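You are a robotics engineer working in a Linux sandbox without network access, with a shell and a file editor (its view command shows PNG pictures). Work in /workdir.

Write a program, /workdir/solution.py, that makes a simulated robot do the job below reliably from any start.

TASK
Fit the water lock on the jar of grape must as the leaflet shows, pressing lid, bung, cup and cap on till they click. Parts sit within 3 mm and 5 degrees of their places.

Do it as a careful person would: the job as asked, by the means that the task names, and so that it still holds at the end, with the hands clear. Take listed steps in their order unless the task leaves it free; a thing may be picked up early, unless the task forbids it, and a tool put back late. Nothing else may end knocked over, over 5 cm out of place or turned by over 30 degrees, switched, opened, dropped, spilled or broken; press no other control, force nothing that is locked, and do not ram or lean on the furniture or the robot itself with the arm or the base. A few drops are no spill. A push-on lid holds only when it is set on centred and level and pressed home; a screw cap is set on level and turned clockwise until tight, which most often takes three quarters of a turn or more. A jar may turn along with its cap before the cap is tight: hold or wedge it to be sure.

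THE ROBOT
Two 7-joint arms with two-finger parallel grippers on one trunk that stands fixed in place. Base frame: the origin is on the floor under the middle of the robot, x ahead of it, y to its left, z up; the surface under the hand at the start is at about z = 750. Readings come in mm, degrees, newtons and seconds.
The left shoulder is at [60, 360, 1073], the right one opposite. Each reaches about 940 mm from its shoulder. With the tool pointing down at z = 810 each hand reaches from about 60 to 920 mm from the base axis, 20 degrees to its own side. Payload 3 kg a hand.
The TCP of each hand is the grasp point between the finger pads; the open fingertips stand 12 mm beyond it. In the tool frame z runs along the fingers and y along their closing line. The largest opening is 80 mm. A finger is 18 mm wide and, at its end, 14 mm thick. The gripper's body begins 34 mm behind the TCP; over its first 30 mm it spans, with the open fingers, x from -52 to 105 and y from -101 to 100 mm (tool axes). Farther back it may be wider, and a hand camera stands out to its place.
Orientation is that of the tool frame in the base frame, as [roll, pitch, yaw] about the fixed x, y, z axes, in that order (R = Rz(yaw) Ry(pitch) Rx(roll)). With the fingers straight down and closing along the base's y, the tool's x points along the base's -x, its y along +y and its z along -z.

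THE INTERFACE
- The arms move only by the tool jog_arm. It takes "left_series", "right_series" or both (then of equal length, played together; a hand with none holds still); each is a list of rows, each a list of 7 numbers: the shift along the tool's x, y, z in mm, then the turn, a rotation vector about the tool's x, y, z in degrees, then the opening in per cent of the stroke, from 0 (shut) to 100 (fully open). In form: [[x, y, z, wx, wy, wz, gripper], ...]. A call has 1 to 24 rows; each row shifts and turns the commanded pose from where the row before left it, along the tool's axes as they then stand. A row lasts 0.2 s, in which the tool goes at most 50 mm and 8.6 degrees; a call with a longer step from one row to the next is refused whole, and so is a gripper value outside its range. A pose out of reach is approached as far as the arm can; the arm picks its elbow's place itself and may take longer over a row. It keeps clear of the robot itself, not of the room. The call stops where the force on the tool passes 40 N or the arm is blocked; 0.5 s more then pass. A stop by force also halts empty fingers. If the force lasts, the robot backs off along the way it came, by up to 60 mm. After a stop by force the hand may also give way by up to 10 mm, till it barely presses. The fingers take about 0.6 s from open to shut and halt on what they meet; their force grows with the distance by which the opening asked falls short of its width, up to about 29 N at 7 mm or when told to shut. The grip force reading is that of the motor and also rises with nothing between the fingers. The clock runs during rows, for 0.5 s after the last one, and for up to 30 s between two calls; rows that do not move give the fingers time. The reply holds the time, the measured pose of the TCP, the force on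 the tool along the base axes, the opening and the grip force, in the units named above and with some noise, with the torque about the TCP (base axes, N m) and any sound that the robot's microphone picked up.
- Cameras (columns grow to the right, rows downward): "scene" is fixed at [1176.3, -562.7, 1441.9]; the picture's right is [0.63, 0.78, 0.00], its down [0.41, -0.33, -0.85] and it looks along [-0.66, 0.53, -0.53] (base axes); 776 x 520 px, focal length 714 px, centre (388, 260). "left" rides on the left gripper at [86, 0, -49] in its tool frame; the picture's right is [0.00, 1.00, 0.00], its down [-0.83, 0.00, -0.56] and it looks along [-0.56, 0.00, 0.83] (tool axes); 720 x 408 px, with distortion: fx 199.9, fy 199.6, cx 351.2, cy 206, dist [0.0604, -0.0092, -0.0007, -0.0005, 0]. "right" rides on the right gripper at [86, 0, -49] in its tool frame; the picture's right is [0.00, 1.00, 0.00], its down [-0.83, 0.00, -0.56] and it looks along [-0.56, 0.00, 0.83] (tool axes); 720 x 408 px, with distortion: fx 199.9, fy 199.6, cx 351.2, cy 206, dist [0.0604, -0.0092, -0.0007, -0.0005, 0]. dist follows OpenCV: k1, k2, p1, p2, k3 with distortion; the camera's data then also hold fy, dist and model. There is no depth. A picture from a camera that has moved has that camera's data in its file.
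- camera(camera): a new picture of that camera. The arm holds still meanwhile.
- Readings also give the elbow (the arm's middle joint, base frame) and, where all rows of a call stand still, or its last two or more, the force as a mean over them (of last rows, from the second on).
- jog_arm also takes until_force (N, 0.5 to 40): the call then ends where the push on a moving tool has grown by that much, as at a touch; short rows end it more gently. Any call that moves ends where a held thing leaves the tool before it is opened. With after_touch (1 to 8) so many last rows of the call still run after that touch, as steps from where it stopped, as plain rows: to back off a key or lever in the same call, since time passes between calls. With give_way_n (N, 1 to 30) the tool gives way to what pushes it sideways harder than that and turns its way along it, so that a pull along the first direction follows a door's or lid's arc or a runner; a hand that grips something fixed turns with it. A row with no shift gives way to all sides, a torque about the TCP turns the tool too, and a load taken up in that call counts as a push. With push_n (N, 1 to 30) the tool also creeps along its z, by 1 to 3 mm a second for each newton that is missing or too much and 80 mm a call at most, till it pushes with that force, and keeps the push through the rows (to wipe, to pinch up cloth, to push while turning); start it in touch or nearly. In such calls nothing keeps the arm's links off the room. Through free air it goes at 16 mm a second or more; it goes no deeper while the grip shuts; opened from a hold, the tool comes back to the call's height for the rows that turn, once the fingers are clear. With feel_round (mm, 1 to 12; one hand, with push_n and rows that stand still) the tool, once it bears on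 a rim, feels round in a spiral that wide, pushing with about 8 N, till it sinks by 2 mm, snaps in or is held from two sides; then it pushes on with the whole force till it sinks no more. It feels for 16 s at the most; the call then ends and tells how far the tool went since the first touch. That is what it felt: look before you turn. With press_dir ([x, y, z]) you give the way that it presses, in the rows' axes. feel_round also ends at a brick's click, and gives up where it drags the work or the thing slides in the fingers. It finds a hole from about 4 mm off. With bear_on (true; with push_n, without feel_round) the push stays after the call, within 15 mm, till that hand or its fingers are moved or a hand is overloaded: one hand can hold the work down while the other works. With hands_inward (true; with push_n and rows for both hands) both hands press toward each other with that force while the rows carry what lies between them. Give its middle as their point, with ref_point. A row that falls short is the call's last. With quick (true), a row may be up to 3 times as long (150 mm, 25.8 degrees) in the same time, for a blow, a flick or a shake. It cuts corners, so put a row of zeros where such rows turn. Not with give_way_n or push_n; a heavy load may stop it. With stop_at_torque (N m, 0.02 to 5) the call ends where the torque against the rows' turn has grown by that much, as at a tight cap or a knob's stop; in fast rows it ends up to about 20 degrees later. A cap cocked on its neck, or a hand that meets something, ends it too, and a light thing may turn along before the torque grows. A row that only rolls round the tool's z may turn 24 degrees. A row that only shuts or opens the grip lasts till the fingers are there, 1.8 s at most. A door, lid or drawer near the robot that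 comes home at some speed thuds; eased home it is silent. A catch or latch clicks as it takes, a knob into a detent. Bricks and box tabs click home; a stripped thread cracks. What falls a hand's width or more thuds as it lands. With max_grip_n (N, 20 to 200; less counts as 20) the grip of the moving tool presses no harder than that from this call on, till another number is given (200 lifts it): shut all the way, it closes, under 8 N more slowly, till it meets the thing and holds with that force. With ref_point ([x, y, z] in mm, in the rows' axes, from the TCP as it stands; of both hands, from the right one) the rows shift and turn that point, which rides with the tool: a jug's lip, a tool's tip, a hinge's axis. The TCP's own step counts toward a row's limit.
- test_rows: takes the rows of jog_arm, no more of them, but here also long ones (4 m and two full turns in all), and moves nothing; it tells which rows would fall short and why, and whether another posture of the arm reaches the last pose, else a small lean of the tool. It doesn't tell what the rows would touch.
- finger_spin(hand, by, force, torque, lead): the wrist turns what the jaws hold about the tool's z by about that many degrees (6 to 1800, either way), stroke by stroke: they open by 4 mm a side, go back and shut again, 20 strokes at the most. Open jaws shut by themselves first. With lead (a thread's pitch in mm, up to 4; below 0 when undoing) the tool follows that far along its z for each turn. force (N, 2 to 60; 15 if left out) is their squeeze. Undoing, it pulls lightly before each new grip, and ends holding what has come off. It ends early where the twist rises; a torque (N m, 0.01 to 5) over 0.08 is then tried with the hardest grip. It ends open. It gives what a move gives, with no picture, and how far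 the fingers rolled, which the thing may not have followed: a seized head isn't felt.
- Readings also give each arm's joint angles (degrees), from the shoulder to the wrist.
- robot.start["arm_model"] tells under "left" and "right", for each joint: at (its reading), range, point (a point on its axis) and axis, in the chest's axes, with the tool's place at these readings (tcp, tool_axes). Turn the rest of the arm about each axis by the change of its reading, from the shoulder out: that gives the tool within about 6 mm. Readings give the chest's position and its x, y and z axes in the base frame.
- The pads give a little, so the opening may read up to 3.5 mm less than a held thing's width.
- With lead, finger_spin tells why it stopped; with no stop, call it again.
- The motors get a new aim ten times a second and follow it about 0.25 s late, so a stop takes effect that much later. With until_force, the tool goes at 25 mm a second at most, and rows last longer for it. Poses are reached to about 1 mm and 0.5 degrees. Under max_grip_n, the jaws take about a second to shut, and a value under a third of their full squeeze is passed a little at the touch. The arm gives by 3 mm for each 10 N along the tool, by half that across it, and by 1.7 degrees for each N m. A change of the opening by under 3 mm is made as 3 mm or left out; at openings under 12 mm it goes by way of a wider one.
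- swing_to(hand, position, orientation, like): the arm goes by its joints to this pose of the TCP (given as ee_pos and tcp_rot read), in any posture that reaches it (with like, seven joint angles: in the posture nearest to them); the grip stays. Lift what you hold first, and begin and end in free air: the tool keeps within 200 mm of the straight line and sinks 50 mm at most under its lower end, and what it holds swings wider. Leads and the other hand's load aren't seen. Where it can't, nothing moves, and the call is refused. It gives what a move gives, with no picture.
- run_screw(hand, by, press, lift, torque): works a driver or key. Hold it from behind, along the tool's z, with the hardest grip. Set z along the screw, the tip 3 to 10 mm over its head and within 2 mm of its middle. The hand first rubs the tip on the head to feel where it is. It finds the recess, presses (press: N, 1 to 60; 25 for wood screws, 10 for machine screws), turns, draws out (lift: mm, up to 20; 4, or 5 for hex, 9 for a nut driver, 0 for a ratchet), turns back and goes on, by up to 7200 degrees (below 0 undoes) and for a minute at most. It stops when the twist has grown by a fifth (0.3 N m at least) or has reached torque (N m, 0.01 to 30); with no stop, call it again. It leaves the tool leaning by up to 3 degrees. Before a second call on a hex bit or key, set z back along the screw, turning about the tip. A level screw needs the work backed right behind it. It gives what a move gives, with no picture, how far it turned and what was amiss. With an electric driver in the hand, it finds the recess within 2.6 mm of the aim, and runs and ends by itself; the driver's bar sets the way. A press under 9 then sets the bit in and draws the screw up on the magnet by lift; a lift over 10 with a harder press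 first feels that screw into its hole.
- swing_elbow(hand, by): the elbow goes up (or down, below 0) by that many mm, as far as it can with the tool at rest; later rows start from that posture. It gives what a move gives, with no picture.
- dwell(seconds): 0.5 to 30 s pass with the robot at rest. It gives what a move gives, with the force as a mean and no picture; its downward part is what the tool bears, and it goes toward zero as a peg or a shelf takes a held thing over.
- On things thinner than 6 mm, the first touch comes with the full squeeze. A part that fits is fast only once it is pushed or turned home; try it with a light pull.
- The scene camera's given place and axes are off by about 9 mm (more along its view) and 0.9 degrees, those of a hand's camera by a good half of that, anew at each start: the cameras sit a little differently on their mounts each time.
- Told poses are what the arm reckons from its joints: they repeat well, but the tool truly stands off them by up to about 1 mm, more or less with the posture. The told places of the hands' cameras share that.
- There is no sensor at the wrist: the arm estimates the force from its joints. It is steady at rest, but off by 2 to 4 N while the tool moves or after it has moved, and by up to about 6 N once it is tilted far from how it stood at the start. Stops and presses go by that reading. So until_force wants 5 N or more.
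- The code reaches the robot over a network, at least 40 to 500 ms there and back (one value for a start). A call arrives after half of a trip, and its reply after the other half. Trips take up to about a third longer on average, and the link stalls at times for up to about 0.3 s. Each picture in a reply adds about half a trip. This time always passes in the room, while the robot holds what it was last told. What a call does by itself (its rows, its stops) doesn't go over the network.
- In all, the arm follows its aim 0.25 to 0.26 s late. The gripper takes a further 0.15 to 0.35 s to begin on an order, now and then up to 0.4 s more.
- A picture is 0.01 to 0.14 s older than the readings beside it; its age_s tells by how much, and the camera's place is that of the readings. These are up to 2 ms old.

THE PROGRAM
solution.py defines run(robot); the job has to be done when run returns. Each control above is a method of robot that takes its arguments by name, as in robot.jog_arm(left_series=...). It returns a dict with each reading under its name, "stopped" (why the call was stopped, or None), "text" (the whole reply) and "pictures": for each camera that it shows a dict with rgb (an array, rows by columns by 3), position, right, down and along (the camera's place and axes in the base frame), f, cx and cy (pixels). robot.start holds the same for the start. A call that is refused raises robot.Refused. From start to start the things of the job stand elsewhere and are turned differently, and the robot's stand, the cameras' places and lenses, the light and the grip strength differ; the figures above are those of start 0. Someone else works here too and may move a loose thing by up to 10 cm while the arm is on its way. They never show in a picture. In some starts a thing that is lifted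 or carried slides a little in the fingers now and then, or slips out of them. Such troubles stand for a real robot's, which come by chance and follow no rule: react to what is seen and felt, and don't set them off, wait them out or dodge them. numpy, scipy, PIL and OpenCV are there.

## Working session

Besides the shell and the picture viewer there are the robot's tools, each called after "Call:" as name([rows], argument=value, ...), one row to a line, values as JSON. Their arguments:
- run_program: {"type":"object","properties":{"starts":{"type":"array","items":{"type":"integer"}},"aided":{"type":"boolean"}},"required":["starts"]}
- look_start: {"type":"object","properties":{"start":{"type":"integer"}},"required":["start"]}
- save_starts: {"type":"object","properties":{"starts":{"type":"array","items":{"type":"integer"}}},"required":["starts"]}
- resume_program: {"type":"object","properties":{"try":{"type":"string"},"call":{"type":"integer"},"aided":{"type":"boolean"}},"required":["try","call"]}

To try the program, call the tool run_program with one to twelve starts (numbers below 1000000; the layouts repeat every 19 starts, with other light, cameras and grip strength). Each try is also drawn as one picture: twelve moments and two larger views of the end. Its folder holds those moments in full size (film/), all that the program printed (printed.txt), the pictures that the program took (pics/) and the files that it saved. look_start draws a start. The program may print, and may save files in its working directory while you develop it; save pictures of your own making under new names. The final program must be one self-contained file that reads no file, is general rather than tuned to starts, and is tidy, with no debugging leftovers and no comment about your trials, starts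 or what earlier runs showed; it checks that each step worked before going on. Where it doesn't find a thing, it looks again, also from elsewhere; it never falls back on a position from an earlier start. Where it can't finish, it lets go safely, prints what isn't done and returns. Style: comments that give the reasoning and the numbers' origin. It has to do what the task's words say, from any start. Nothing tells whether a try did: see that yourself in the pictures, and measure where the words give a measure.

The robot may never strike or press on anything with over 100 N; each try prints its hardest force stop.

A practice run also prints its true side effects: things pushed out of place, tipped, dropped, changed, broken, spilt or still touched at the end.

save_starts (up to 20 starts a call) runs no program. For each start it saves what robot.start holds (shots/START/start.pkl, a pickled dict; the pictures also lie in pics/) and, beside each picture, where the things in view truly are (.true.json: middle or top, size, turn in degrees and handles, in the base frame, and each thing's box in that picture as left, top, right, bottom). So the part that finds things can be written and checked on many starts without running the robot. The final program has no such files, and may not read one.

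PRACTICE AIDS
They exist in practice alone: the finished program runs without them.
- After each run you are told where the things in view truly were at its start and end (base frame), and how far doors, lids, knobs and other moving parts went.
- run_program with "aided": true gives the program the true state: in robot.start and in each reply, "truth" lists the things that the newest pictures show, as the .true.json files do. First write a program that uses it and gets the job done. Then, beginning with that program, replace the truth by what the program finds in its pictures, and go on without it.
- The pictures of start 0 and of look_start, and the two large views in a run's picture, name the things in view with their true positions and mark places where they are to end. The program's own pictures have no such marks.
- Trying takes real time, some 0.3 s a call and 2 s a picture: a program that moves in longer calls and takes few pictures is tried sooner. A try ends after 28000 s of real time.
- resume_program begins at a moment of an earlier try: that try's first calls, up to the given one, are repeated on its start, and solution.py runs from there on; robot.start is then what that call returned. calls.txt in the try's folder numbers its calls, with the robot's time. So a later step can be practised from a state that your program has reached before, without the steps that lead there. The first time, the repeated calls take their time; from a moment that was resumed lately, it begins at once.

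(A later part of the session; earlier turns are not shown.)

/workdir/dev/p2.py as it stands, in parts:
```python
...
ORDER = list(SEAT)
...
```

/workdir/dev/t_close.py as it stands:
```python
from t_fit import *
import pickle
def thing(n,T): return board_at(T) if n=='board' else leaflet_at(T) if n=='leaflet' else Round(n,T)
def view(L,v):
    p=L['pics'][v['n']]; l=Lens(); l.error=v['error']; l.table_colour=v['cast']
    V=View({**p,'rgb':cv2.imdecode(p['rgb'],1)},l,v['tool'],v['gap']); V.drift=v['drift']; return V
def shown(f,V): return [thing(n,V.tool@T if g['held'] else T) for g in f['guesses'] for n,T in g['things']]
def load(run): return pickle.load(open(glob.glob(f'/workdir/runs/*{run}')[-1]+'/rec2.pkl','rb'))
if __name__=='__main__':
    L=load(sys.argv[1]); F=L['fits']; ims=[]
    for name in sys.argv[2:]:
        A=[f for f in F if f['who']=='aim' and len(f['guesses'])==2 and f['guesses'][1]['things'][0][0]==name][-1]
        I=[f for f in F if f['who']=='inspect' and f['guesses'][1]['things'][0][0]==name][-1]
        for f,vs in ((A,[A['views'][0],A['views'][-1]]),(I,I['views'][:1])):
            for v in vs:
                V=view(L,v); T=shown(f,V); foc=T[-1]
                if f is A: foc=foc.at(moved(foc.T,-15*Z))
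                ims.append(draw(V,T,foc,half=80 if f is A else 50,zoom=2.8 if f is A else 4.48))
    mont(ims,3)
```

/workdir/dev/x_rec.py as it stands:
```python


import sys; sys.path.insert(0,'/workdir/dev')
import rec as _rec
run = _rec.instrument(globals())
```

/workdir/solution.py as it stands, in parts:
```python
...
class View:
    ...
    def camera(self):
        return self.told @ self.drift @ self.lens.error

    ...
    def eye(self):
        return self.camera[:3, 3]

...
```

```bash
cd /workdir/dev; cat > t_press.py <<'EOF'
from t_close import *
run=glob.glob(f'/workdir/runs/{sys.argv[1]}')[0]
L=pickle.load(open(run+'/rec2.pkl','rb')); log=L['log']
names=sys.argv[2].split(',')
lim=int(sys.argv[3]) if len(sys.argv)>3 else 99
for e in L['events']:
    if e['m'] in('press_home','drop_in') and e['args'][0] in names and lim>0:
        lim-=1
        a=[x for x in L['events'] if x['m']=='aim' and x['i0']==e['i0']][0]
        if a.get('ret') is None: continue
        h=e['args'][1][0]
        print('==',e['args'][0],h, 'goal',a['ret'][:3,3].round(1))
        print('   truth before',{k:(v['centre'],v['tilt']) for k,v in a['truth'].items() if k in ORDER+['jar']})
        for i in range(a['i1']-1,e['i1']):
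            n,kw,_,d=log[i]
            kk={k:v for k,v in kw.items() if 'series' not in k}
            heard=[l for l in d['text'].splitlines() if l.startswith('heard') or 'felt' in l or 'stopped' in l]
            print(i,n,kk,len(kw.get(h+'_series',[])),'t',d['time_s'],(d[h+'_ee_pos']-a['ret'][:3,3]).round(1),'F',d[h+'_wrist_force'],'gap',d[h+'_finger_gap'],heard)
        print('   truth after',{k:(v['centre'],v['tilt']) for k,v in e['truth'].items() if k in ORDER+['jar']})
EOF
python t_press.py 031_start238 lid,bung,cup,bell,cap 6 | cut -c1-330
```

```text
== lid right goal [571.6 -74.9 940.7]
   truth before {'bell': ([715.0, 168.0, 761.0], 90), 'lid': ([570.0, -76.0, 940.0], 1), 'bung': ([663.0, -145.0, 771.0], 0), 'cup': ([567.0, 162.0, 773.0], 78), 'cap': ([630.0, 95.0, 765.0], 0), 'jar': ([570.0, -75.0, 840.0], 0)}
78 jog_arm {} 1 t 110.1 [ 0.1 -0.7 13.4] F [0.1, 0.6, -0.7] gap 36.4 []
79 jog_arm {'until_force': 6} 11 t 112.5 [-0.4  0.3  2.5] F [-1.0, 0.1, 1.3] gap 36.4 ["stopped in row 9 (right hand): the force on the tool changed by as much as was asked; the commanded pose now lies on the row's line, as far along as the tool got"]
80 jog_arm {'push_n': 16, 'press_dir': [-0.013962180339145272, -0.0017451582382867672, 0.9999010010710562]} 8 t 114.8 [-0.4  0.2  1.2] F [-5.4, -2.5, 14.7] gap 36.4 ['heard: snap']
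81 jog_arm {} 1 t 116.8 [-0.5  0.2  1.2] F [-0.6, 0.5, 0.3] gap 47.2 []
82 jog_arm {} 1 t 117.7 [-0.5  0.2  1.2] F [-0.7, 0.7, 0.3] gap 47.2 []
83 jog_arm {} 5 t 119.4 [-0.1  0.6 48.8] F [0.2, 1.4, 0.6] gap 47.2 []
   truth after {'bell': ([715.0, 168.0, 761.0], 90), 'lid': ([570.0, -75.0, 928.0], 0), 'bung': ([663.0, -145.0, 771.0], 0), 'cup': ([567.0, 162.0, 773.0], 78), 'cap': ([630.0, 95.0, 765.0], 0), 'jar': ([570.0, -75.0, 840.0], 0)}
== bung right goal [570.4 -75.9 959.1]
   truth before {'bell': ([715.0, 168.0, 761.0], 90), 'lid': ([570.0, -75.0, 928.0], 0), 'bung': ([571.0, -77.0, 958.0], 1), 'cup': ([567.0, 162.0, 773.0], 78), 'cap': ([630.0, 95.0, 765.0], 0), 'jar': ([570.0, -75.0, 840.0], 0)}
132 jog_arm {} 1 t 175.5 [ 0.9 -0.3 16.6] F [0.1, -0.1, -0.9] gap 33.1 []
133 jog_arm {'until_force': 6} 12 t 178.5 [0.  0.9 1.1] F [1.2, 0.0, 1.1] gap 33.1 ["stopped in row 12 (right hand): the force on the tool changed by as much as was asked; the commanded pose now lies on the row's line, as far along as the tool got"]
134 jog_arm {'push_n': 16, 'press_dir': [0.1753667260919871, 0.0017182813263264887, 0.9845016804907251]} 8 t 180.9 [0.2 1.  0.8] F [-0.9, -1.1, 15.3] gap 33.1 []
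135 jog_arm {'push_n': 24, 'press_dir': [0.18223552549214744, 0.001716102681080106, 0.9832534099814702]} 8 t 183.2 [ 0.8  1.1 -0.2] F [-3.5, -2.7, 24.1] gap 33.1 ['heard: snap']
136 jog_arm {} 1 t 184.9 [ 1.1  1.5 -1.3] F [0.9, -0.6, -0.1] gap 42.8 []
137 jog_arm {} 1 t 185.8 [ 1.1  1.5 -1.1] F [0.8, -0.5, -0.2] gap 42.8 []
138 jog_arm {} 5 t 187.6 [-0.6  0.3 42.3] F [-0.5, -0.3, 0.3] gap 42.8 []
   truth after {'bell': ([715.0, 168.0, 761.0], 90), 'lid': ([570.0, -75.0, 928.0], 0), 'bung': ([570.0, -75.0, 941.0], 0), 'cup': ([567.0, 162.0, 773.0], 78), 'cap': ([630.0, 95.0, 765.0], 0), 'jar': ([570.0, -75.0, 840.0], 0)}
== cup left goal [572.8 -73.7 992.3]
   truth before {'bell': ([715.0, 168.0, 761.0], 90), 'lid': ([570.0, -75.0, 928.0], 0), 'bung': ([570.0, -75.0, 941.0], 0), 'cup': ([571.0, -76.0, 997.0], 0), 'cap': ([630.0, 95.0, 765.0], 0), 'jar': ([570.0, -75.0, 840.0], 0)}
183 jog_arm {} 1 t 243.1 [ 0.1 -0.  27.8] F [2.9, 1.6, -0.8] gap 41.0 []
184 jog_arm {'until_force': 6} 18 t 244.8 [ 0.5  0.4 23.6] F [0.7, 1.5, -0.2] gap 41.0 ["stopped in row 5 (left hand): the force on the tool changed by as much as was asked; the commanded pose now lies on the row's line, as far along as the tool got"]
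185 jog_arm {'push_n': 12, 'press_dir': [0.7604059656000309, 0.0022669967490180354, 0.6494440916704258]} 8 t 247.1 [0.1 0.6 0.9] F [0.0, 2.6, 5.4] gap 41.0 []
186 jog_arm {'push_n': 16, 'press_dir': [0.7615383075367368, 0.002262360649880557, 0.6481159524949007]} 8 t 249.3 [0.4 0.6 0.6] F [-1.4, 4.1, 16.8] gap 41.0 []
187 jog_arm {'push_n': 24, 'press_dir': [0.7626683296956884, 0.0011288605489527814, 0.6467887943935405]} 8 t 251.6 [ 0.1  0.8 -0.2] F [-4.7, 5.7, 24.5] gap 41.0 ['heard: snap']
188 jog_arm {} 1 t 253.4 [ 0.6  0.5 -0.4] F [-0.1, 0.7, -0.3] gap 50.8 []
189 jog_arm {} 1 t 254.3 [ 0.6  0.5 -0.2] F [0.1, 0.7, -0.2] gap 50.8 []
190 jog_arm {} 5 t 256.0 [-0.2  0.2 43.6] F [0.7, 1.7, -1.1] gap 50.8 []
   truth after {'bell': ([715.0, 168.0, 761.0], 90), 'lid': ([571.0, -75.0, 928.0], 0), 'bung': ([571.0, -75.0, 941.0], 0), 'cup': ([571.0, -75.0, 969.0], 0), 'cap': ([630.0, 95.0, 765.0], 0), 'jar': ([571.0, -75.0, 840.0], 0)}
== bell left goal [ 574.8  -72.1 1002.1]
   truth before {'bell': ([571.0, -76.0, 1033.0], 1), 'lid': ([571.0, -75.0, 928.0], 0), 'bung': ([571.0, -75.0, 941.0], 0), 'cup': ([571.0, -75.0, 969.0], 0), 'cap': ([630.0, 95.0, 765.0], 0), 'jar': ([571.0, -75.0, 840.0], 0)}
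241 jog_arm {} 1 t 317.9 [-0.1 -0.1 54.7] F [2.4, 0.9, -1.4] gap 22.0 []
242 jog_arm {'until_force': 5} 11 t 320.9 [ 0.2 -0.1 24.4] F [2.0, 1.1, 1.0] gap 22.0 []
243 jog_arm {} 1 t 322.2 [ 0.2 -0.  24.6] F [1.6, 1.7, 0.0] gap 31.7 []
244 jog_arm {} 1 t 323.1 [ 0.2 -0.  24.5] F [1.6, 1.6, 0.0] gap 31.7 []
245 jog_arm {} 5 t 324.8 [ 0.2 -0.1 79. ] F [-0.3, 1.8, -1.4] gap 31.7 []
   truth after {'bell': ([571.0, -75.0, 979.0], 0), 'lid': ([571.0, -75.0, 928.0], 0), 'bung': ([571.0, -75.0, 941.0], 0), 'cup': ([571.0, -75.0, 969.0], 0), 'cap': ([630.0, 95.0, 765.0], 0), 'jar': ([571.0, -75.0, 840.0], 0)}
== cap left goal [ 571.1  -75.  1014.1]
   truth before {'bell': ([571.0, -75.0, 979.0], 0), 'lid': ([571.0, -75.0, 928.0], 0), 'bung': ([571.0, -75.0, 941.0], 0), 'cup': ([571.0, -75.0, 969.0], 0), 'cap': ([572.0, -76.0, 1020.0], 1), 'jar': ([571.0, -75.0, 840.0], 0)}
295 jog_arm {} 1 t 384.9 [ 0.2  0.3 13.9] F [2.6, -0.2, 0.0] gap 47.2 []
296 jog_arm {'until_force': 6} 11 t 386.7 [ 0.3 -0.   9.4] F [2.4, -2.3, 1.0] gap 47.2 ["stopped in row 5 (left hand): the force on the tool changed by as much as was asked; the commanded pose now lies on the row's line, as far along as the tool got"]
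297 jog_arm {'push_n': 12, 'press_dir': [-0.01396218033914527, 1.231653667943533e-16, 0.999902524009304]} 8 t 389.0 [-0.1 -0.2  0.6] F [-2.7, 2.3, 9.6] gap 47.2 []
298 jog_arm {'push_n': 16, 'press_dir': [-0.006981260297961552, -0.0017452858334771923, 0.9999741076557992]} 8 t 391.3 [ 0.3 -0.7 -0.7] F [-1.8, 3.2, 16.4] gap 47.2 ['heard: snap, pop']
299 jog_arm {'push_n': 24, 'press_dir': [-0.008726535498373936, -0.0017452619091421354, 0.9999604000354534]} 8 t 393.6 [ 0.4 -1.1 -0.7] F [-1.5, 2.7, 23.9] gap 47.2 []
300 jog_arm {'push_n': 30, 'press_dir': [-0.005235963831419579, -0.0017453044413689239, 0.9999847691815926]} 8 t 396.0 [ 0.5 -1.  -0.9] F [-2.6, 2.0, 30.0] gap 47.2 []
301 jog_arm {} 1 t 397.9 [ 0.4 -1.1  0.7] F [1.2, -0.1, 0.8] gap 56.9 []
302 jog_arm {} 1 t 398.8 [ 0.4 -1.1  0.9] F [1.0, -0.1, 1.0] gap 56.9 []
303 jog_arm {} 5 t 400.5 [ 0.2 -0.4 37.9] F [2.6, 0.4, -1.2] gap 56.9 []
   truth after {'bell': ([572.0, -76.0, 980.0], 0), 'lid': ([571.0, -76.0, 928.0], 0), 'bung': ([571.0, -76.0, 943.0], 0), 'cup': ([571.0, -76.0, 970.0], 0), 'cap': ([571.0, -76.0, 1007.0], 0), 'jar': ([571.0, -76.0, 840.0], 0)}
== cap left goal [ 571.5  -75.9 1002.2]
   truth before {'bell': ([573.0, -75.0, 993.0], 1), 'lid': ([572.0, -76.0, 928.0], 0), 'bung': ([571.0, -75.0, 955.0], 1), 'cup': ([572.0, -75.0, 983.0], 1), 'cap': ([572.0, -75.0, 1020.0], 1), 'jar': ([572.0, -76.0, 840.0], 0)}
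407 jog_arm {} 1 t 537.2 [ 0.3  1.1 14.1] F [1.1, 0.0, -1.0] gap 47.2 []
408 jog_arm {'until_force': 6} 11 t 539.9 [ 0.2 -0.1  1.4] F [2.7, -0.1, 1.4] gap 47.2 ["stopped in row 10 (left hand): the force on the tool changed by as much as was asked; the commanded pose now lies on the row's line, as far along as the tool got"]
409 jog_arm {'push_n': 16, 'press_dir': [0.005235963831419579, 1.22514845490862e-16, 0.999986292247427]} 8 t 542.2 [ 0.6 -0.5  1. ] F [0.1, 1.3, 14.8] gap 47.2 []
410 jog_arm {'push_n': 24, 'press_dir': [0.013962180339145269, 1.222980050563649e-16, 0.999902524009304]} 8 t 544.5 [ 0.9 -1.  -0.5] F [-2.3, 3.7, 22.7] gap 47.2 []
411 jog_arm {'push_n': 30, 'press_dir': [0.01919744239968967, -0.0017450067230367385, 0.9998141893156182]} 8 t 546.8 [ 1.2 -1.3 -0.6] F [-1.6, 3.7, 28.7] gap 47.2 []
412 jog_arm {} 1 t 549.2 [ 0.8 -0.9  1.1] F [1.7, -0.9, 0.0] gap 57.2 []
413 jog_arm {} 1 t 550.0 [ 0.8 -0.9  1.2] F [1.7, -0.9, 0.1] gap 57.2 []
414 jog_arm {} 5 t 551.8 [ 0.3 -0.3 36.5] F [1.4, -1.3, -0.3] gap 57.2 []
   truth after {'bell': ([573.0, -77.0, 980.0], 0), 'lid': ([572.0, -76.0, 928.0], 0), 'bung': ([572.0, -77.0, 943.0], 0), 'cup': ([572.0, -77.0, 970.0], 0), 'cap': ([572.0, -77.0, 1007.0], 0), 'jar': ([572.0, -76.0, 840.0], 0)}
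```

```bash
cd /workdir/dev; cat x_probe.py; cat with.sh build.sh; sed -n 292,310p ../runs/031_start238/calls.txt | cut -c1-200; python t_press.py 031_start244 cap 6 | cut -c1-330; cat p2.py | sed -n 1,90p
```

```text
class Job(Job):
    def measure_held(self, hand, view): return 0
    def run(self):
        d=self.driver; self.take_stock(); out=[]
        for name in ORDER:
            part=self.things[name]; grips=all_grips(name); grips=some(grips,(grips.leans>=0)&(grips.leans<=60))
            takes=sorted([h for hand in HANDS for h in holds(d,hand,part,grips,self.around(name))],key=lambda h:h.cost+h.lean/100)
            hold=takes[0]; hand=hold.hand
            try: self.take(name,hold)
            except Trouble as t: print(t); self.back_off(); self.take_stock(); continue
            w=2*BAND[name][0]
            def shot(tag):
                d.jog(hand,d.still(hand,3)); v=self.look(hand)
                out.append(dict(name=name,tag=tag,n=v.n,tool=v.tool,gap=v.gap,error=v.lens.error,drift=v.drift,cast=v.lens.table_colour,T=d.load[hand].T,force=d.now[hand+'_finger_force']))
            shot('full')
            for n in (26,23,20):
                d.jog(hand,d.still(hand,3),max_grip_n=n); shot(n)
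            if name=='bung':
                d.jaws(hand,32); shot('32')
            d.jog(hand,d.still(hand,1),max_grip_n=200)
            d.line(hand,moved(d.tool(hand),-(APPROACH-1)*Z),5,until_force=6)
            self.things[name]=part; self.let_go(hand,name)
        import pickle; pickle.dump(out,open('probe.pkl','wb'))
#!/bin/sh
cd /workdir/dev; ./build.sh dev; python - "$@" <<'P'
import sys
s=open('/workdir/solution.py').read(); i=s.index("import sys; sys.path.insert")
open('/workdir/solution.py','w').write(s[:i]+''.join(open(f).read()+'\n' for f in sys.argv[1:])+s[i:])
P
#!/bin/sh
# build.sh dev -> with recorder; build.sh -> final
cd /workdir/dev
python - "$1" <<'P'
import sys,glob
s='\n\n\n'.join(open(f).read().strip('\n') for f in sorted(glob.glob('p[0-9].py')))+'\n'
if sys.argv[1]=='dev': s+=open('x_rec.py').read()
open('/workdir/solution.py','w').write(s)
compile(s,'solution.py','exec')
P
292 380.8 s camera
293 382.1 s jog_arm
294 383.1 s jog_arm
295 384.0 s jog_arm
296 384.9 s jog_arm
297 386.7 s jog_arm
298 389.0 s jog_arm
299 391.3 s jog_arm
300 393.6 s jog_arm
301 396.0 s jog_arm
302 397.9 s jog_arm
303 398.8 s jog_arm
304 400.5 s jog_arm
305 403.3 s swing_to
306 404.6 s jog_arm
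307 405.5 s jog_arm
308 405.7 s camera
309 408.6 s swing_to
310 409.5 s jog_arm
== cap left goal [ 570.9 -124.5 1015.1]
   truth before {'bell': ([570.0, -125.0, 979.0], 0), 'lid': ([571.0, -125.0, 928.0], 0), 'bung': ([571.0, -125.0, 941.0], 0), 'cup': ([571.0, -125.0, 969.0], 0), 'cap': ([572.0, -124.0, 1020.0], 1), 'jar': ([571.0, -125.0, 840.0], 0)}
405 jog_arm {} 1 t 565.3 [ 0.7  0.  14.1] F [-1.4, 1.5, -0.6] gap 47.1 []
406 jog_arm {'until_force': 6} 11 t 567.1 [0.1 0.  9.2] F [0.8, 2.1, 0.8] gap 47.1 ["stopped in row 6 (left hand): the force on the tool changed by as much as was asked; the commanded pose now lies on the row's line, as far along as the tool got"]
407 jog_arm {'push_n': 12, 'press_dir': [-0.006981260297961551, -0.0034905663505109367, 0.999969538511651]} 8 t 569.5 [ 0.5 -0.7 -0.3] F [-1.2, 1.7, 10.9] gap 47.1 ['heard: snap, pop']
408 jog_arm {'push_n': 16, 'press_dir': [0.0, -1.2246467991473535e-16, 1.0]} 8 t 571.9 [ 0.5 -0.7 -0.2] F [-4.0, 3.4, 16.2] gap 47.1 ['heard: snap']
409 jog_arm {} 1 t 574.0 [ 0.3 -0.6 -0.2] F [0.3, 1.9, 1.0] gap 57.0 []
410 jog_arm {} 1 t 575.0 [ 0.3 -0.6 -0.2] F [0.4, 1.9, 1.1] gap 57.0 []
411 jog_arm {} 5 t 576.8 [ 0.7  0.1 46.5] F [0.0, 0.5, 0.9] gap 57.0 []
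   truth after {'bell': ([571.0, -125.0, 978.0], 0), 'lid': ([571.0, -125.0, 928.0], 0), 'bung': ([571.0, -125.0, 941.0], 0), 'cup': ([571.0, -125.0, 969.0], 0), 'cap': ([571.0, -125.0, 1006.0], 0), 'jar': ([571.0, -125.0, 840.0], 0)}
# -------------------------------------------------------------------------------------- things

TABLE = 750.0                # the task's height of the work surface
BOARD = TABLE + 8            # top of the wine board

# Tubes as (inner radius, outer radius, from, to) up the part's own axis, as the part sits in the
# finished lock.  The sizes were measured in close pictures and with the jaws.
TUBES = {
    "jar": [(0, 56, 0, 128), (0, 50, 128, 142), (0, 41, 142, 165)],
    "lid": [(41.5, 44.6, 0, 10), (13, 44.6, 10, 12.5), (13, 19, 12.5, 29)],
    "bung": [(4.9, 12.55, 0, 13.7), (4.9, 17, 13.7, 26)],
    "cup": [(0, 4.2, 0, 26), (0, 20.7, 26, 29), (19.5, 20.7, 29, 81)],
    "bell": [(9.7, 11.25, 0, 38), (0, 11.25, 38, 40)],
    "cap": [(21.7, 24, 0, 11), (0, 24, 11, 14)],
    "holder": [(5.5, 18, 0, 28)],
}
# Dark lines as (radius, height): the glass jar's rim and the clear cup's fill line.
LINES = {"jar": [(38.9, 166)], "cup": [(20.8, 54)]}
BEVEL = 0.8                  # the parts' edges are broken by about this much
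# Height of each part's foot over the jar's foot when the part is home.
SEAT = {"lid": 155.0, "bung": 170.0, "cup": 171.0, "bell": 200.5, "cap": 241.0}
ORDER = list(SEAT)
# The band that the jaws take, as (radius, from, to), and the least and the wanted length of it
# on the pads.  The bell is taken by its very top: the fingers must stay out of the cup.
BAND = {"lid": (19, 13, 29, 9, 13), "bung": (17, 14, 26, 6, 9), "cup": (21, 26, 81, 12, 18),
        "bell": (11.5, 0, 40, 6, 8), "cap": (24, 0, 14, 7, 10)}


class Round:
    """A round thing: coaxial tubes about the z of its pose T."""

    def __init__(self, name, T):
        self.name, self.T = name, T
        self.tubes = np.array(TUBES[name], float)
        self.radius, self.height = self.tubes[:, 1].max(), self.tubes[:, 3].max()

    @property
    def axis(self):
        return self.T[:3, 2]

    @property
    def middle(self):
        return self.T[:3, 3] + self.axis * self.height / 2

    @property
    def top(self):
        return self.T[:3, 3] + self.axis * self.height

    def at(self, T):
        return Round(self.name, T)

    def flipped(self):
        return self.at(self.T @ shift(self.height * Z) @ turn(X, 180))

    def distance(self, points):
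        """Signed distance from the thing, its hollows counted as filled."""
        p = apply(inv(self.T), points)
        r, h = np.hypot(p[..., 0], p[..., 1]), p[..., 2]
        best = np.inf
        for _, r1, h0, h1 in self.tubes:
            a, b = r - r1, np.maximum(h0 - h, h - h1)
            best = np.minimum(best, np.where((a > 0) & (b > 0), np.hypot(a, b), np.maximum(a, b)))
        return best

    def hides(self, eye, points, grow=0.0):
        """Which of the points the thing, grown by so much, hides from the eye."""
        o = apply(inv(self.T), eye[None])[0]
        d = apply(inv(self.T), points) - o
        a = d[:, 0] ** 2 + d[:, 1] ** 2 + 1e-12
        mid = -(d[:, :2] @ o[:2]) / a
        miss = o[:2] @ o[:2] - a * mid ** 2       # squared distance of the ray from the axis
        dz = np.where(np.abs(d[:, 2]) < 1e-9, 1e-9, d[:, 2])
        hit = np.zeros(len(points), bool)
        for r0, r1, h0, h1 in self.tubes:
            ta, tb = (h0 - grow - o[2]) / dz, (h1 + grow - o[2]) / dz
            half = np.sqrt(np.maximum((r1 + grow) ** 2 - miss, 0) / a)
            t0 = np.maximum(np.maximum(np.minimum(ta, tb), mid - half), 0)
            t1 = np.minimum(np.minimum(np.maximum(ta, tb), mid + half), 1)
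            bore = np.sqrt(np.maximum(max(r0 - grow, 0) ** 2 * (r0 > 0) - miss, 0) / a)
            hit |= (t1 > t0) & ((t0 < mid - bore) | (t1 > mid + bore))
        return hit

    def corners(self):
        """The convex corners of its profile: radius, height, and which way each faces in both."""
        def solid(r, h):
            return any(r0 < r < r1 and h0 < h < h1 for r0, r1, h0, h1 in self.tubes)

        return [(r, h, out, up) for r0, r1, h0, h1 in self.tubes
                for r, out in ((r0, -1), (r1, 1)) for h, up in ((h0, -1), (h1, 1))
                if r and not solid(r - 0.01 * out, h + 0.01 * up)]
```

```bash
cd /workdir/dev; cat > t_pops.py <<'EOF'
from t_close import *
for f in sorted(glob.glob('/workdir/runs/*/rec2.pkl')):
    L=pickle.load(open(f,'rb')); log=L['log']
    for i,(n,kw,_,d) in enumerate(log):
        heard=[l for l in d['text'].splitlines() if l.startswith('heard')]
        if heard and 'pop' in heard[0]:
            ev=[(e['m'],e['args'][0] if e['args'] and isinstance(e['args'][0],str) else '') for e in L['events'] if e['i0']<=i<e['i1']]
            print(f.split('/')[-2],i,n,{k:v for k,v in kw.items() if 'series' not in k and k!='press_dir'},heard,ev)
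EOF
python t_pops.py; ls ../runs | wc -l; ls ../runs/*/rec2.pkl | wc -l
```

```text
115
61Traceback (most recent call last):
  File "/workdir/dev/t_pops.py", line 7, in <module>
    ev=[(e['m'],e['args'][0] if e['args'] and isinstance(e['args'][0],str) else '') for e in L['events'] if e['i0']<=i<e['i1']]
                                                                                             ~^^^^^^^^^^
KeyError: 'events'
```

```bash
cd /workdir/dev; sed -i "s/for e in L\['events'\]/for e in L.get('events',[])/" t_pops.py; python t_pops.py | cut -c1-300
cat > t_caps.py <<'EOF'
from t_close import *
# statistics of every press: first touch height, what followed
for f in sorted(glob.glob('/workdir/runs/*/rec2.pkl')):
    L=pickle.load(open(f,'rb')); log=L['log']
    for e in L.get('events',[]):
        if e['m']=='press_home' and e['args'][0]==sys.argv[1]:
            a=[x for x in L['events'] if x['m']=='aim' and x['i0']==e['i0']]
            if not a or a[0].get('ret') is None: continue
            a=a[0]; h=e['args'][1][0]; s=''
            for n,kw,_,d in log[a['i1']:e['i1']]:
                if 'until_force' in kw or 'push_n' in kw:
                    heard=' '.join(l[7:] for l in d['text'].splitlines() if l.startswith('heard'))
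                    s+=f" {'F' if 'feel_round' in kw else ''}{kw.get('push_n','t')}{(d[h+'_ee_pos']-a['ret'][:3,3]).round(1).tolist()}{heard}"
            T=a['truth']; below={'lid':'jar','bung':'lid','cup':'bung','cap':'cup'}[sys.argv[1]]
            print(f.split('/')[-2],h[0],'lean',e['args'][1][2],'off',np.subtract(T[sys.argv[1]]['centre'],T[below]['centre'])[:2],'tilt',T[sys.argv[1]]['tilt'],s)
EOF
python t_caps.py cap | cut -c1-260
```

```text
012_start38 388 jog_arm {'push_n': 16} ['heard: snap, pop'] []
014_start57 286 jog_arm {'push_n': 16} ['heard: snap, pop'] [('press_home', 'cap')]
014_start58 279 jog_arm {'push_n': 16} ['heard: snap, pop'] [('press_home', 'cap')]
016_start70 480 jog_arm {'push_n': 16, 'feel_round': 4} ['heard: snap, pop'] [('press_home', 'cap')]
016_start71 301 jog_arm {'push_n': 16, 'feel_round': 4} ['heard: snap, pop'] [('press_home', 'cap')]
017_start76 442 jog_arm {'push_n': 16} ['heard: snap, pop'] [('press_home', 'cap')]
018_start103 307 jog_arm {'push_n': 16} ['heard: snap, pop'] [('press_home', 'cap')]
018_start106 359 jog_arm {'push_n': 16} ['heard: snap, pop'] [('press_home', 'cap')]
018_start110 448 jog_arm {'push_n': 16} ['heard: snap, pop'] [('press_home', 'cap')]
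031_start238 298 jog_arm {'push_n': 16} ['heard: snap, pop'] [('press_home', 'cap')]
031_start244 407 jog_arm {'push_n': 12} ['heard: snap, pop'] [('press_home', 'cap')]
014_start57 l lean 0 off [-1. -1.] tilt 1  t[0.7, -0.1, 1.3] 16[0.9, 0.0, -0.3]snap, pop 24[0.7, -0.1, -0.4]snap
014_start58 l lean 0 off [ 0. -1.] tilt 1  t[0.1, -0.0, 1.2] 16[0.5, -0.3, -0.3]snap, pop 24[0.4, -0.3, -0.4]snap
014_start59 l lean 0 off [0. 1.] tilt 0  t[-0.1, -0.2, 1.8] 16[-0.2, -0.4, 0.3]snap
014_start60 l lean 0 off [0. 0.] tilt 1  t[-0.7, 0.3, 8.9] F16[-1.0, 0.9, 1.1] 16[-1.1, 0.5, 0.0]snap
015_start63 l lean 0 off [-2.  2.] tilt 2  t[0.3, 0.1, 7.3] F16[1.5, -0.7, -1.5]snap
015_start65 l lean 0 off [0. 0.] tilt 1  t[0.5, -0.3, 1.4] 16[0.6, -0.1, 0.1]snap
015_start66 l lean 0 off [ 0. -1.] tilt 1  t[-0.2, 0.5, 1.0] 16[0.5, 0.3, -0.5]snap
015_start68 r lean 0 off [0. 0.] tilt 1  t[0.1, 0.0, 1.4] 16[0.3, 0.3, 0.1]snap
015_start80 l lean 0 off [1. 0.] tilt 2  t[-0.2, 0.3, -1.5] 16[-0.3, 0.0, -3.3]snap
015_start81 l lean 0 off [-1.  0.] tilt 1  t[0.1, 0.4, 1.6] 16[0.3, 0.4, -0.3]snap
016_start69 l lean 0 off [0. 1.] tilt 1  t[-0.3, -0.2, 0.9] 16[0.1, -0.5, -0.5]snap
016_start70 r lean 0 off [6. 1.] tilt 1  t[1.0, 1.0, 12.4] F16[1.3, -1.7, 8.5]
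016_start70 r lean 0 off [7. 2.] tilt 2  t[1.0, 0.2, 11.7] F16[1.9, 1.1, 5.8] 16[2.7, 1.2, 5.1] 24[3.2, 1.9, 3.5] 30[3.8, 2.5, 2.4]
016_start70 l lean 0 off [-3.  0.] tilt 4  t[1.2, 0.9, 6.3] F16[1.3, -0.1, -1.8]snap, pop 16[1.4, -0.3, -2.3]snap
016_start71 r lean 0 off [2. 0.] tilt 3  t[0.2, -0.2, 7.3] F16[-0.4, -0.4, -1.6]snap, pop 16[-0.4, -0.3, -1.6]snap
016_start72 l lean 0 off [0. 0.] tilt 0  t[0.2, -0.4, 1.2] 16[0.1, -0.2, -0.3]snap
016_start75 r lean 0 off [-2.  0.] tilt 1  t[0.9, 0.0, 1.2] 16[1.3, -0.1, -0.2]snap
016_start86 l lean 0 off [-1. -1.] tilt 2  t[0.1, 0.6, 11.5] F16[0.7, 1.0, 1.4]snap
017_start76 l lean 0 off [ 1. -1.] tilt 1  t[0.3, 0.2, 1.4] 16[0.4, -0.2, -0.5]snap, pop 24[0.4, -0.2, -0.5]snap
017_start77 l lean 0 off [0. 1.] tilt 1  t[0.4, 0.3, 1.3] 16[0.3, 0.1, 0.1]snap
017_start93 l lean 0 off [0. 0.] tilt 1  t[0.2, -0.1, 1.7] 16[0.1, -0.1, 0.1]snap
018_start100 l lean 0 off [ 0. -1.] tilt 0  t[0.3, -0.9, 1.2] 16[0.3, -0.7, -0.1]snap
018_start101 l lean 0 off [-3.  0.] tilt 1  t[-0.0, -0.2, 10.2] F16[2.2, -0.5, -1.4]snap
018_start102 r lean 0 off [1. 1.] tilt 1  t[-0.4, 0.1, 9.6] F16[-0.7, -1.3, 0.0]snap
018_start103 l lean 0 off [1. 0.] tilt 0  t[-0.0, -0.8, 10.0] F16[-0.5, -0.9, 1.7] 16[-0.5, -0.8, 0.7]snap, pop 24[-0.4, -1.2, 0.4]snap
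018_start105 l lean 0 off [ 1. -1.] tilt 2  t[0.4, 0.2, 1.5] 16[0.2, -0.1, -0.0]snap
018_start106 r lean 0 off [1. 0.] tilt 0  t[-0.3, 0.4, 1.3] 16[-0.2, 0.2, 0.1]snap, pop 24[-0.2, 0.3, -0.3]snap
018_start107 l lean 0 off [1. 0.] tilt 1  t[0.3, 0.0, 2.0] 16[0.3, -0.6, 0.6]snap
018_start108 r lean 0 off [0. 0.] tilt 0  t[0.3, 0.1, 1.5] 16[0.1, 0.2, 0.0]snap
018_start110 l lean 0 off [0. 0.] tilt 1  t[-0.1, -0.1, 1.4] 16[0.2, -0.7, -0.4]snap, pop 24[0.3, -0.7, -0.4]snap
018_start111 l lean 0 off [0. 0.] tilt 2  t[0.7, -0.3, 1.5] 16[0.7, -0.3, -0.1]snap
019_start104 l lean 0 off [0. 0.] tilt 179  t[1.1, -0.3, 11.6] F16[1.4, -0.5, 11.3]
019_start104 l lean 0 off [-1.  2.] tilt 180  t[0.2, -0.4, 11.5] F16[0.7, -0.3, 11.2]
019_start104 l lean 0 off [1. 0.] tilt 179  t[-0.3, 0.4, 11.3] F16[0.2, 0.3, 10.9]
019_start104 l lean 0 off [-1.  1.] tilt 180  t[-0.8, -0.3, 10.6] F16[-0.5, -0.4, 10.4]
019_start104 l lean 0 off [-1.  1.] tilt 180  t[-0.3, -0.8, 11.4] F16[0.2, -0.9, 11.2]
022_start117 r lean 0 off [-1.  0.] tilt 2  t[1.1, 0.2, 8.1] F16[1.9, 1.1, -1.5]snap
022_start119 l lean 0 off [0. 0.] tilt 1  t[0.1, -0.6, 1.2] 16[-0.0, -0.8, -0.3]snap
023_start120 l lean 0 off [0. 0.] tilt 2  t[0.6, 0.0, 1.0]
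023_start121 r lean 0 off [1. 0.] tilt 1  t[-0.6, 1.1, 0.8]
023_start122 l lean 0 off [2. 0.] tilt 1  t[-0.3, -0.2, 9.3] F16[-0.0, -0.5, 0.6]snap
023_start123 l lean 0 off [0. 0.] tilt 1  t[-0.1, -0.3, 9.3] F16[-0.9, 0.2, 0.3]snap
031_start230 l lean 0 off [ 0. -1.] tilt 0  t[0.5, 0.2, 1.3] 16[0.3, 0.3, 0.0]snap
031_start232 l lean 0 off [0. 2.] tilt 2  t[0.1, -0.1, 1.1] 16[0.2, 0.0, -0.6]snap
031_start238 l lean 0 off [ 1. -1.] tilt 1  t[0.3, -0.0, 9.4] 12[-0.1, -0.2, 0.6] 16[0.3, -0.7, -0.7]snap, pop 24[0.4, -1.1, -0.7] 30[0.5, -1.0, -0.9]
031_start238 l lean 0 off [0. 0.] tilt 1  t[0.2, -0.1, 1.4] 16[0.6, -0.5, 1.0] 24[0.9, -1.0, -0.5] 30[1.2, -1.3, -0.6]
031_start238 l lean 0 off [-1. -1.] tilt 1  t[-0.4, -0.7, 10.7] 12[-0.3, -0.2, 0.3] 16[-0.1, -0.3, 0.2] 24[0.0, -0.6, -0.2] 30[0.4, -0.2, -1.1]
031_start239 r lean 0 off [2. 0.] tilt 0  t[-0.6, -0.3, 1.5] 16[-0.6, -0.1, 0.1]snap
031_start241 r lean 0 off [ 1. -1.] tilt 1  t[0.0, 0.3, 1.6] 16[0.0, 0.9, 0.3]snap
031_start244 l lean 0 off [1. 1.] tilt 1  t[0.1, 0.0, 9.2] 12[0.5, -0.7, -0.3]snap, pop 16[0.5, -0.7, -0.2]snap
031_start246 r lean 0 off [1. 0.] tilt 1  t[0.1, 0.2, 1.6] 16[0.1, 0.4, -0.2]snap
031_start251 r lean 0 off [0. 0.] tilt 1  t[0.3, 0.2, 1.4] 16[0.3, 0.3, -0.2]snap
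```

```bash
cd /workdir; ls runs | tail -22; for r in runs/030*; do tail -40 $r/solution.py; cat $r/printed.txt | cut -c1-250; done; cat dev/base.py
```

```text
025_start213
025_start214
025_start215
025_start216
025_start217
025_start218
025_start233
025_start235
025_start237
026_start213
027_start213
028_start213
029_start213
030_start213
031_start230
031_start232
031_start238
031_start239
031_start241
031_start244
031_start246
031_start251
import numpy as np
from scipy.spatial.transform import Rotation
def run(robot):
    d=robot.start
    def show(tag,d):
        print(tag,d["right_ee_pos"],d["right_wrist_force"],[l[:40] for l in d["text"].splitlines() if "heard" in l or "stopped" in l or "went" in l])
        r=robot.camera(camera="scene"); print('   ',[(t["name"][-4:], t["centre"], t.get("tilt")) for t in r.get("truth") or []][:5])
    show('start',d)
    down=(-np.eye(3)[2]@Rotation.from_euler("xyz",d["right_tcp_rot"],degrees=True).as_matrix())
    show('up',robot.jog_arm(right_series=[[*(-4*down),0,0,0,0]]*6,until_force=12))
    show('down',robot.jog_arm(right_series=[[*(2*down),0,0,0,0]]*14,until_force=6))
    for n in (10,16,24,30):
        show(n,robot.jog_arm(right_series=[[0,0,0,0,0,0,0]]*8,push_n=n,press_dir=down.tolist()))
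    show('up',robot.jog_arm(right_series=[[*(-2*down),0,0,0,0]]*8,until_force=25))
start [621.6, -122.1, 1013.7] [-2.9, -4.1, 28.8] []
    [('bell', [622.0, -123.0, 979.0], 2), (' lid', [620.0, -125.0, 928.0], 0), ('bung', [621.0, -124.0, 941.0], 2), (' cup', [621.0, -123.0, 969.0], 2), (' cap', [622.0, -122.0, 1006.0], 2)]
up [621.1, -121.8, 1015.1] [1.2, -0.3, 5.6] ['stopped in row 2 (right hand): the force']
    [('bell', [621.0, -124.0, 980.0], 3), (' lid', [620.0, -125.0, 928.0], 0), ('bung', [620.0, -124.0, 943.0], 3), (' cup', [621.0, -123.0, 971.0], 3), (' cap', [621.0, -122.0, 1007.0], 3)]
down [620.9, -121.9, 1015.2] [2.6, -0.4, 3.8] ['stopped in row 4 (right hand): the force']
    [('bell', [621.0, -124.0, 980.0], 2), (' lid', [620.0, -125.0, 928.0], 0), ('bung', [620.0, -124.0, 943.0], 2), (' cup', [620.0, -123.0, 971.0], 2), (' cap', [621.0, -122.0, 1007.0], 2)]
10 [620.4, -122.0, 1014.7] [2.1, -0.5, 9.2] []
    [('bell', [621.0, -124.0, 980.0], 2), (' lid', [620.0, -124.0, 928.0], 0), ('bung', [620.0, -124.0, 942.0], 2), (' cup', [620.0, -123.0, 970.0], 2), (' cap', [621.0, -122.0, 1007.0], 2)]
16 [620.5, -121.8, 1014.3] [0.4, -1.9, 16.5] []
    [('bell', [621.0, -123.0, 979.0], 2), (' lid', [620.0, -124.0, 928.0], 0), ('bung', [620.0, -124.0, 942.0], 2), (' cup', [620.0, -123.0, 970.0], 2), (' cap', [621.0, -122.0, 1006.0], 2)]
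24 [620.8, -121.5, 1013.6] [-1.7, -2.4, 23.2] []
    [('bell', [621.0, -123.0, 979.0], 2), (' lid', [620.0, -124.0, 928.0], 0), ('bung', [620.0, -124.0, 941.0], 2), (' cup', [621.0, -123.0, 969.0], 2), (' cap', [621.0, -122.0, 1006.0], 2)]
30 [621.2, -122.2, 1012.3] [-3.1, -6.4, 29.4] []
    [('bell', [621.0, -123.0, 978.0], 1), (' lid', [620.0, -124.0, 928.0], 0), ('bung', [620.0, -123.0, 941.0], 1), (' cup', [621.0, -123.0, 969.0], 1), (' cap', [621.0, -122.0, 1006.0], 1)]
up [621.3, -122.2, 1012.6] [1.1, -1.7, 6.2] ['stopped in row 3 (right hand): the force']
    [('bell', [621.0, -123.0, 979.0], 1), (' lid', [620.0, -124.0, 928.0], 0), ('bung', [620.0, -123.0, 941.0], 1), (' cup', [621.0, -123.0, 969.0], 1), (' cap', [621.0, -122.0, 1006.0], 1)]
import numpy as np, pickle, time
from scipy.spatial.transform import Rotation as Rot
def rpy(a): return Rot.from_euler('xyz', a, degrees=True).as_matrix()
def unit(v): v=np.asarray(v,float); return v/np.linalg.norm(v)
def tool(yaw=0., tilt=0.):
    """yaw 0: tool x along -X. tilt>0: fingers swing toward -toolx (away from camera)"""
    return Rot.from_euler('z',yaw,degrees=True).as_matrix()@np.diag([-1.,1,-1])@Rot.from_euler('y',-tilt,degrees=True).as_matrix()
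class Bot:
    def __init__(s, robot):
        s.r=robot; s.last=robot.start; s.log=[]
        s.grip={h:100. if robot.start[h+'_finger_gap']>79 else robot.start[h+'_finger_gap']/0.8 for h in('left','right')}
    def pose(s,h): return np.array(s.last[h+'_ee_pos']), rpy(s.last[h+'_tcp_rot'])
    def rows(s,h,p,R,step=45.,turn=8.,grip=None,p0=None,R0=None):
        if p0 is None: p0,R0=s.pose(h)
        p=np.asarray(p,float)
        w=Rot.from_matrix(R0.T@R).as_rotvec()
        n=max(1,int(np.ceil(max(np.linalg.norm(p-p0)/step,np.degrees(np.linalg.norm(w))/turn))))
        g=s.grip[h] if grip is None else grip
        out=[]
        for i in range(n):
            Ri=R0@Rot.from_rotvec(w*i/n).as_matrix()
            out.append([*map(float,Ri.T@(p-p0)/n),*map(float,np.degrees(w)/n),float(g)])
        return out
    def jog(s,h,rows,**kw):
        for i in range(0,len(rows),24):
            s.last=s.r.jog_arm(**{h+'_series':rows[i:i+24]},**kw)
            if s.last['stopped']: break
        s.grip[h]=rows[-1][6]
        s.log.append(('jog',h,{k:v for k,v in s.last.items() if k!='pictures'}))
        return s.last
    def move(s,h,p,R=None,step=45.,turn=8.,grip=None,**kw):
        if R is None: R=s.pose(h)[1]
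        return s.jog(h,s.rows(h,p,R,step,turn,grip),**kw)
    def setgrip(s,h,g,**kw):
        return s.jog(h,[[0,0,0,0,0,0,g]],**kw)
    def shot(s,cam,tag=''):
        r=s.r.camera(camera=cam)
        s.log.append(('shot',cam,tag,dict(r)))
        return r
    def save(s,name='log.pkl'):
        pickle.dump(dict(start=dict(s.r.start),log=s.log),open(name,'wb'))

def rot_axis(a, ang):
    """a (3,), ang (N,) rad -> (N,3,3)"""
    K=np.array([[0,-a[2],a[1]],[a[2],0,-a[0]],[-a[1],a[0],0]])
    return np.eye(3)+np.sin(ang)[:,None,None]*K+(1-np.cos(ang))[:,None,None]*(K@K)
class Kin:
    def __init__(s,start,h):
        m=start['arm_model'][h]; C=np.array(start['chest axes']).T; c=np.array(start['chest position'])
        C=np.eye(3); c=np.round(c)
        s.at=np.array(m['at']); s.lo,s.hi=np.array(m['range']).T
        s.pt=np.array(m['point'])@C.T+c; s.ax=np.array(m['axis'])@C.T; s.ax/=np.linalg.norm(s.ax,axis=1)[:,None]
        s.tcp=C@m['tcp']+c; s.R0=Rot.from_matrix(C@np.array(m['tool_axes']).T).as_matrix()
    def fk(s,q):
        q=np.atleast_2d(q); N=len(q); R=np.tile(np.eye(3),(N,1,1)); t=np.zeros((N,3)); P=[];A=[]
        for j in range(7):
            P.append(R@s.pt[j]+t); A.append(R@s.ax[j])
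            R=R@rot_axis(s.ax[j],np.radians(q[:,j]-s.at[j])); t=P[-1]-R@s.pt[j]
        return R@s.tcp+t, R@s.R0, np.stack(P,1), np.stack(A,1)
    def ik(s,p,R,q,it=40,rest=None):
        q=np.array(np.atleast_2d(q),float); p=np.atleast_2d(p); R=np.reshape(R,(-1,3,3))
        if len(q)<len(p): q=np.repeat(q,len(p),0)
        for i in range(it):
            pp,RR,P,A=s.fk(q)
            e=np.concatenate([(p-pp)/300,Rot.from_matrix(R@RR.transpose(0,2,1)).as_rotvec()],1)
            J=np.concatenate([np.cross(A,pp[:,None]-P)/300,A],2).transpose(0,2,1)
            dq=(J.transpose(0,2,1)@np.linalg.solve(J@J.transpose(0,2,1)+1e-3*np.eye(6),e[...,None]))[...,0]
            dq*=np.minimum(1,0.4/np.abs(dq).max(1).clip(1e-9))[:,None]
            q=np.clip(q+np.degrees(dq),s.lo+3,s.hi-3)
        return q,np.linalg.norm(e,axis=1)*300
CAM_P=np.array([86.,0,-49]); CAM_A=unit([-0.562,0,0.827])
def look_pose(target,dist,yaw,tilt):
    R=tool(yaw,tilt); return np.asarray(target)-dist*(R@CAM_A)-R@CAM_P, R
def swing(b,h,p,R,like=None):
    kw={} if like is None else dict(like=[float(v) for v in like])
    b.last=b.r.swing_to(hand=h,position=[float(v) for v in p],orientation=[float(v) for v in Rot.from_matrix(R).as_euler('xyz',degrees=True)],**kw)
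    b.log.append(('swing',h,{k:v for k,v in b.last.items() if k!='pictures'}))
    return b.last
def brief(b,h,tag=''):
    r=b.last; extra=[l for l in r['text'].split('\n') if not any(l.startswith(k) for k in('time_s','left_','right_','chest','left joints','right joints'))]
    print(f"{tag:14s} t={r['time_s']} p={r[h+'_ee_pos']} rot={r[h+'_tcp_rot']} F={r[h+'_wrist_force']} gap={r[h+'_finger_gap']}/{r[h+'_finger_force']} stop={r['stopped']}",extra or '')
def truth(b,name=None):
    r=b.shot('scene','truth')
    T={t['name']:t for t in r['truth']}
    if name and name in T: t=T[name]; print('   TRUTH',name,t['centre'],t['yaw'],t['tilt'],t['foot_top_z'])
    return T
```

```bash
cd /workdir
cat > dev/e1.py <<'EOF'
import numpy as np
from scipy.spatial.transform import Rotation
def run(robot):
    d=robot.start; h='left'
    def show(tag,d):
        print(tag,d[h+"_ee_pos"],d[h+"_wrist_force"],d[h+'_finger_gap'],[l[:40] for l in d["text"].splitlines() if "heard" in l or "stopped" in l or "went" in l])
        r=robot.camera(camera="scene"); print('   ',[(t["name"][-4:], t["centre"], t.get("tilt")) for t in r.get("truth") or []][:5])
        return d
    def jog(rows,**kw): return robot.jog_arm(**{h+'_series':[[float(v) for v in r] for r in rows]},**kw)
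    show('start',d)
    R=Rotation.from_euler("xyz",d[h+"_tcp_rot"],degrees=True).as_matrix(); down=-np.eye(3)[2]@R
    dz=d[h+'_ee_pos'][2]-1015
    show('down',jog([[*(dz/6*down),0,0,0,71]]*6))
    jog([[0,0,0,0,0,0,0]]); show('shut',jog([[0,0,0,0,0,0,0]]))
    show(30,jog([[0,0,0,0,0,0,0]]*8,push_n=30,press_dir=down.tolist()))
    show('38',jog([[*(0.7*down),0,0,0,0]]*24,until_force=38))
    show('stay',jog([[0,0,0,0,0,0,0]]*8))
    for k in range(3):
        show('more',jog([[*(0.3*down),0,0,0,0]]*3+[[0,0,0,0,0,0,0]]*3))
    show('up',jog([[*(-1*down),0,0,0,0]]*12,until_force=38))
EOF
cp dev/e1.py solution.py
```

```text
(no output)
```

Call:
resume_program(try="031_start238", call=304, aided=true)

```text
start 238: the program ran to its end; ended at 425 s after 20 calls; force stops 1, the hardest at 40 N; side effects: lock cap is still touched; picture: runs/032_start238/film.png
truly, at the start (base frame, mm): water lock bell middle [715.0, 168.0, 761.0], turned 177.0 degrees; collared lid middle [559.0, -276.0, 772.0], turned 141.0 degrees; rubber bung middle [663.0, -145.0, 771.0], turned 161.0 degrees; water lock cup middle [567.0, 162.0, 773.0], turned 125.0 degrees; vented cap middle [630.0, 95.0, 765.0], turned 90.0 degrees; jar of grape must middle [570.0, -75.0, 840.0], turned 90.0 degrees; wine board middle [590.0, -75.0, 768.0], turned 90.0 degrees; water lock leaflet middle [306.0, -342.0, 883.0], turned 90.0 degrees
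truly, at the end (base frame, mm): water lock bell middle [574.0, -76.0, 987.0], turned -121.0 degrees; collared lid middle [572.0, -76.0, 928.0], turned 138.0 degrees; rubber bung middle [572.0, -76.0, 949.0], turned 64.0 degrees; water lock cup middle [572.0, -77.0, 977.0], turned 61.0 degrees; vented cap middle [573.0, -77.0, 1014.0], turned 138.0 degrees; jar of grape must middle [572.0, -76.0, 840.0], turned 90.0 degrees; wine board middle [591.0, -76.0, 768.0], turned 90.0 degrees; water lock leaflet middle [306.0, -342.0, 883.0], turned 90.0 degrees
start [571.0, -75.4, 1052.0] [2.6, 0.4, -1.2] 56.9 []
    [('bell', [572.0, -76.0, 980.0], 0), (' lid', [571.0, -76.0, 928.0], 0), ('bung', [571.0, -76.0, 943.0], 0), (' cup', [571.0, -76.0, 970.0], 0), (' cap', [571.0, -76.0, 1007.0], 0)]
down [571.6, -75.8, 1014.2] [1.3, 0.2, 1.3] 56.9 []
    [('bell', [572.0, -76.0, 980.0], 0), (' lid', [571.0, -76.0, 928.0], 0), ('bung', [571.0, -76.0, 943.0], 0), (' cup', [571.0, -76.0, 970.0], 0), (' cap', [571.0, -76.0, 1007.0], 0)]
shut [571.5, -75.9, 1014.5] [2.4, 1.2, 2.1] 47.2 []
    [('bell', [572.0, -76.0, 980.0], 0), (' lid', [571.0, -76.0, 928.0], 0), ('bung', [571.0, -76.0, 943.0], 0), (' cup', [571.0, -76.0, 970.0], 0), (' cap', [571.0, -76.0, 1007.0], 0)]
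30 [572.7, -77.1, 1012.5] [-3.9, 3.1, 29.6] 47.2 []
    [('bell', [573.0, -77.0, 978.0], 1), (' lid', [571.0, -76.0, 928.0], 0), ('bung', [572.0, -76.0, 941.0], 1), (' cup', [572.0, -76.0, 969.0], 1), (' cap', [572.0, -77.0, 1006.0], 1)]
38 [572.7, -77.3, 1011.3] [-0.6, 1.4, 5.1] 47.2 ['stopped in row 14 (left hand): the force']
    [('bell', [574.0, -76.0, 980.0], 1), (' lid', [571.0, -76.0, 928.0], 0), ('bung', [572.0, -76.0, 943.0], 1), (' cup', [572.0, -76.0, 970.0], 1), (' cap', [573.0, -77.0, 1007.0], 1)]
stay [572.6, -77.5, 1011.3] [-0.2, 1.1, 4.9] 47.2 []
    [('bell', [574.0, -76.0, 980.0], 1), (' lid', [571.0, -76.0, 928.0], 0), ('bung', [572.0, -76.0, 943.0], 1), (' cup', [572.0, -77.0, 970.0], 1), (' cap', [573.0, -77.0, 1007.0], 1)]
more [572.6, -77.1, 1011.3] [-0.5, -0.8, 5.7] 47.2 []
    [('bell', [574.0, -76.0, 980.0], 1), (' lid', [572.0, -76.0, 928.0], 0), ('bung', [572.0, -76.0, 942.0], 1), (' cup', [572.0, -76.0, 970.0], 1), (' cap', [573.0, -77.0, 1007.0], 1)]
more [572.7, -77.6, 1011.2] [-0.6, 1.1, 7.4] 47.2 []
    [('bell', [574.0, -76.0, 980.0], 1), (' lid', [572.0, -76.0, 928.0], 0), ('bung', [572.0, -76.0, 942.0], 1), (' cup', [572.0, -77.0, 970.0], 1), (' cap', [573.0, -77.0, 1007.0], 1)]
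more [572.8, -77.3, 1011.2] [-0.5, 0.3, 9.2] 47.2 []
    [('bell', [574.0, -76.0, 980.0], 1), (' lid', [572.0, -76.0, 928.0], 0), ('bung', [572.0, -76.0, 942.0], 1), (' cup', [572.0, -76.0, 970.0], 1), (' cap', [573.0, -77.0, 1007.0], 1)]
up [572.9, -77.7, 1018.1] [0.1, 1.8, -0.5] 47.2 []
    [('bell', [574.0, -76.0, 987.0], 1), (' lid', [572.0, -76.0, 928.0], 0), ('bung', [572.0, -76.0, 949.0], 1), (' cup', [572.0, -77.0, 977.0], 1), (' cap', [573.0, -77.0, 1014.0], 1)]
```

```bash
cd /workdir
cd dev; python - <<'EOF'
from t_close import *
L=load('031_start238'); log=L['log']
for i in (183,187,190,303):
    d=log[i][3]; print(i,d['left_ee_pos'],d['left_tcp_rot'],d['left_joint angles'])
EOF
```

```text
183 [572.9, -73.7, 1020.1] [-179.9, 49.5, 45.3] [17.0, 34.0, 14.3, 84.5, 40.0, 80.8, -118.1]
187 [572.9, -72.9, 992.1] [-179.8, 49.7, 45.3] [16.9, 35.9, 14.6, 85.5, 39.9, 78.7, -120.0]
190 [572.6, -73.5, 1035.9] [-179.8, 49.6, 45.3] [16.2, 33.1, 15.4, 83.9, 39.7, 81.9, -116.9]
303 [571.3, -75.4, 1052.0] [-179.7, -0.9, 105.4] [38.1, 23.2, 2.9, 89.2, -1.5, 68.5, -33.3]
```

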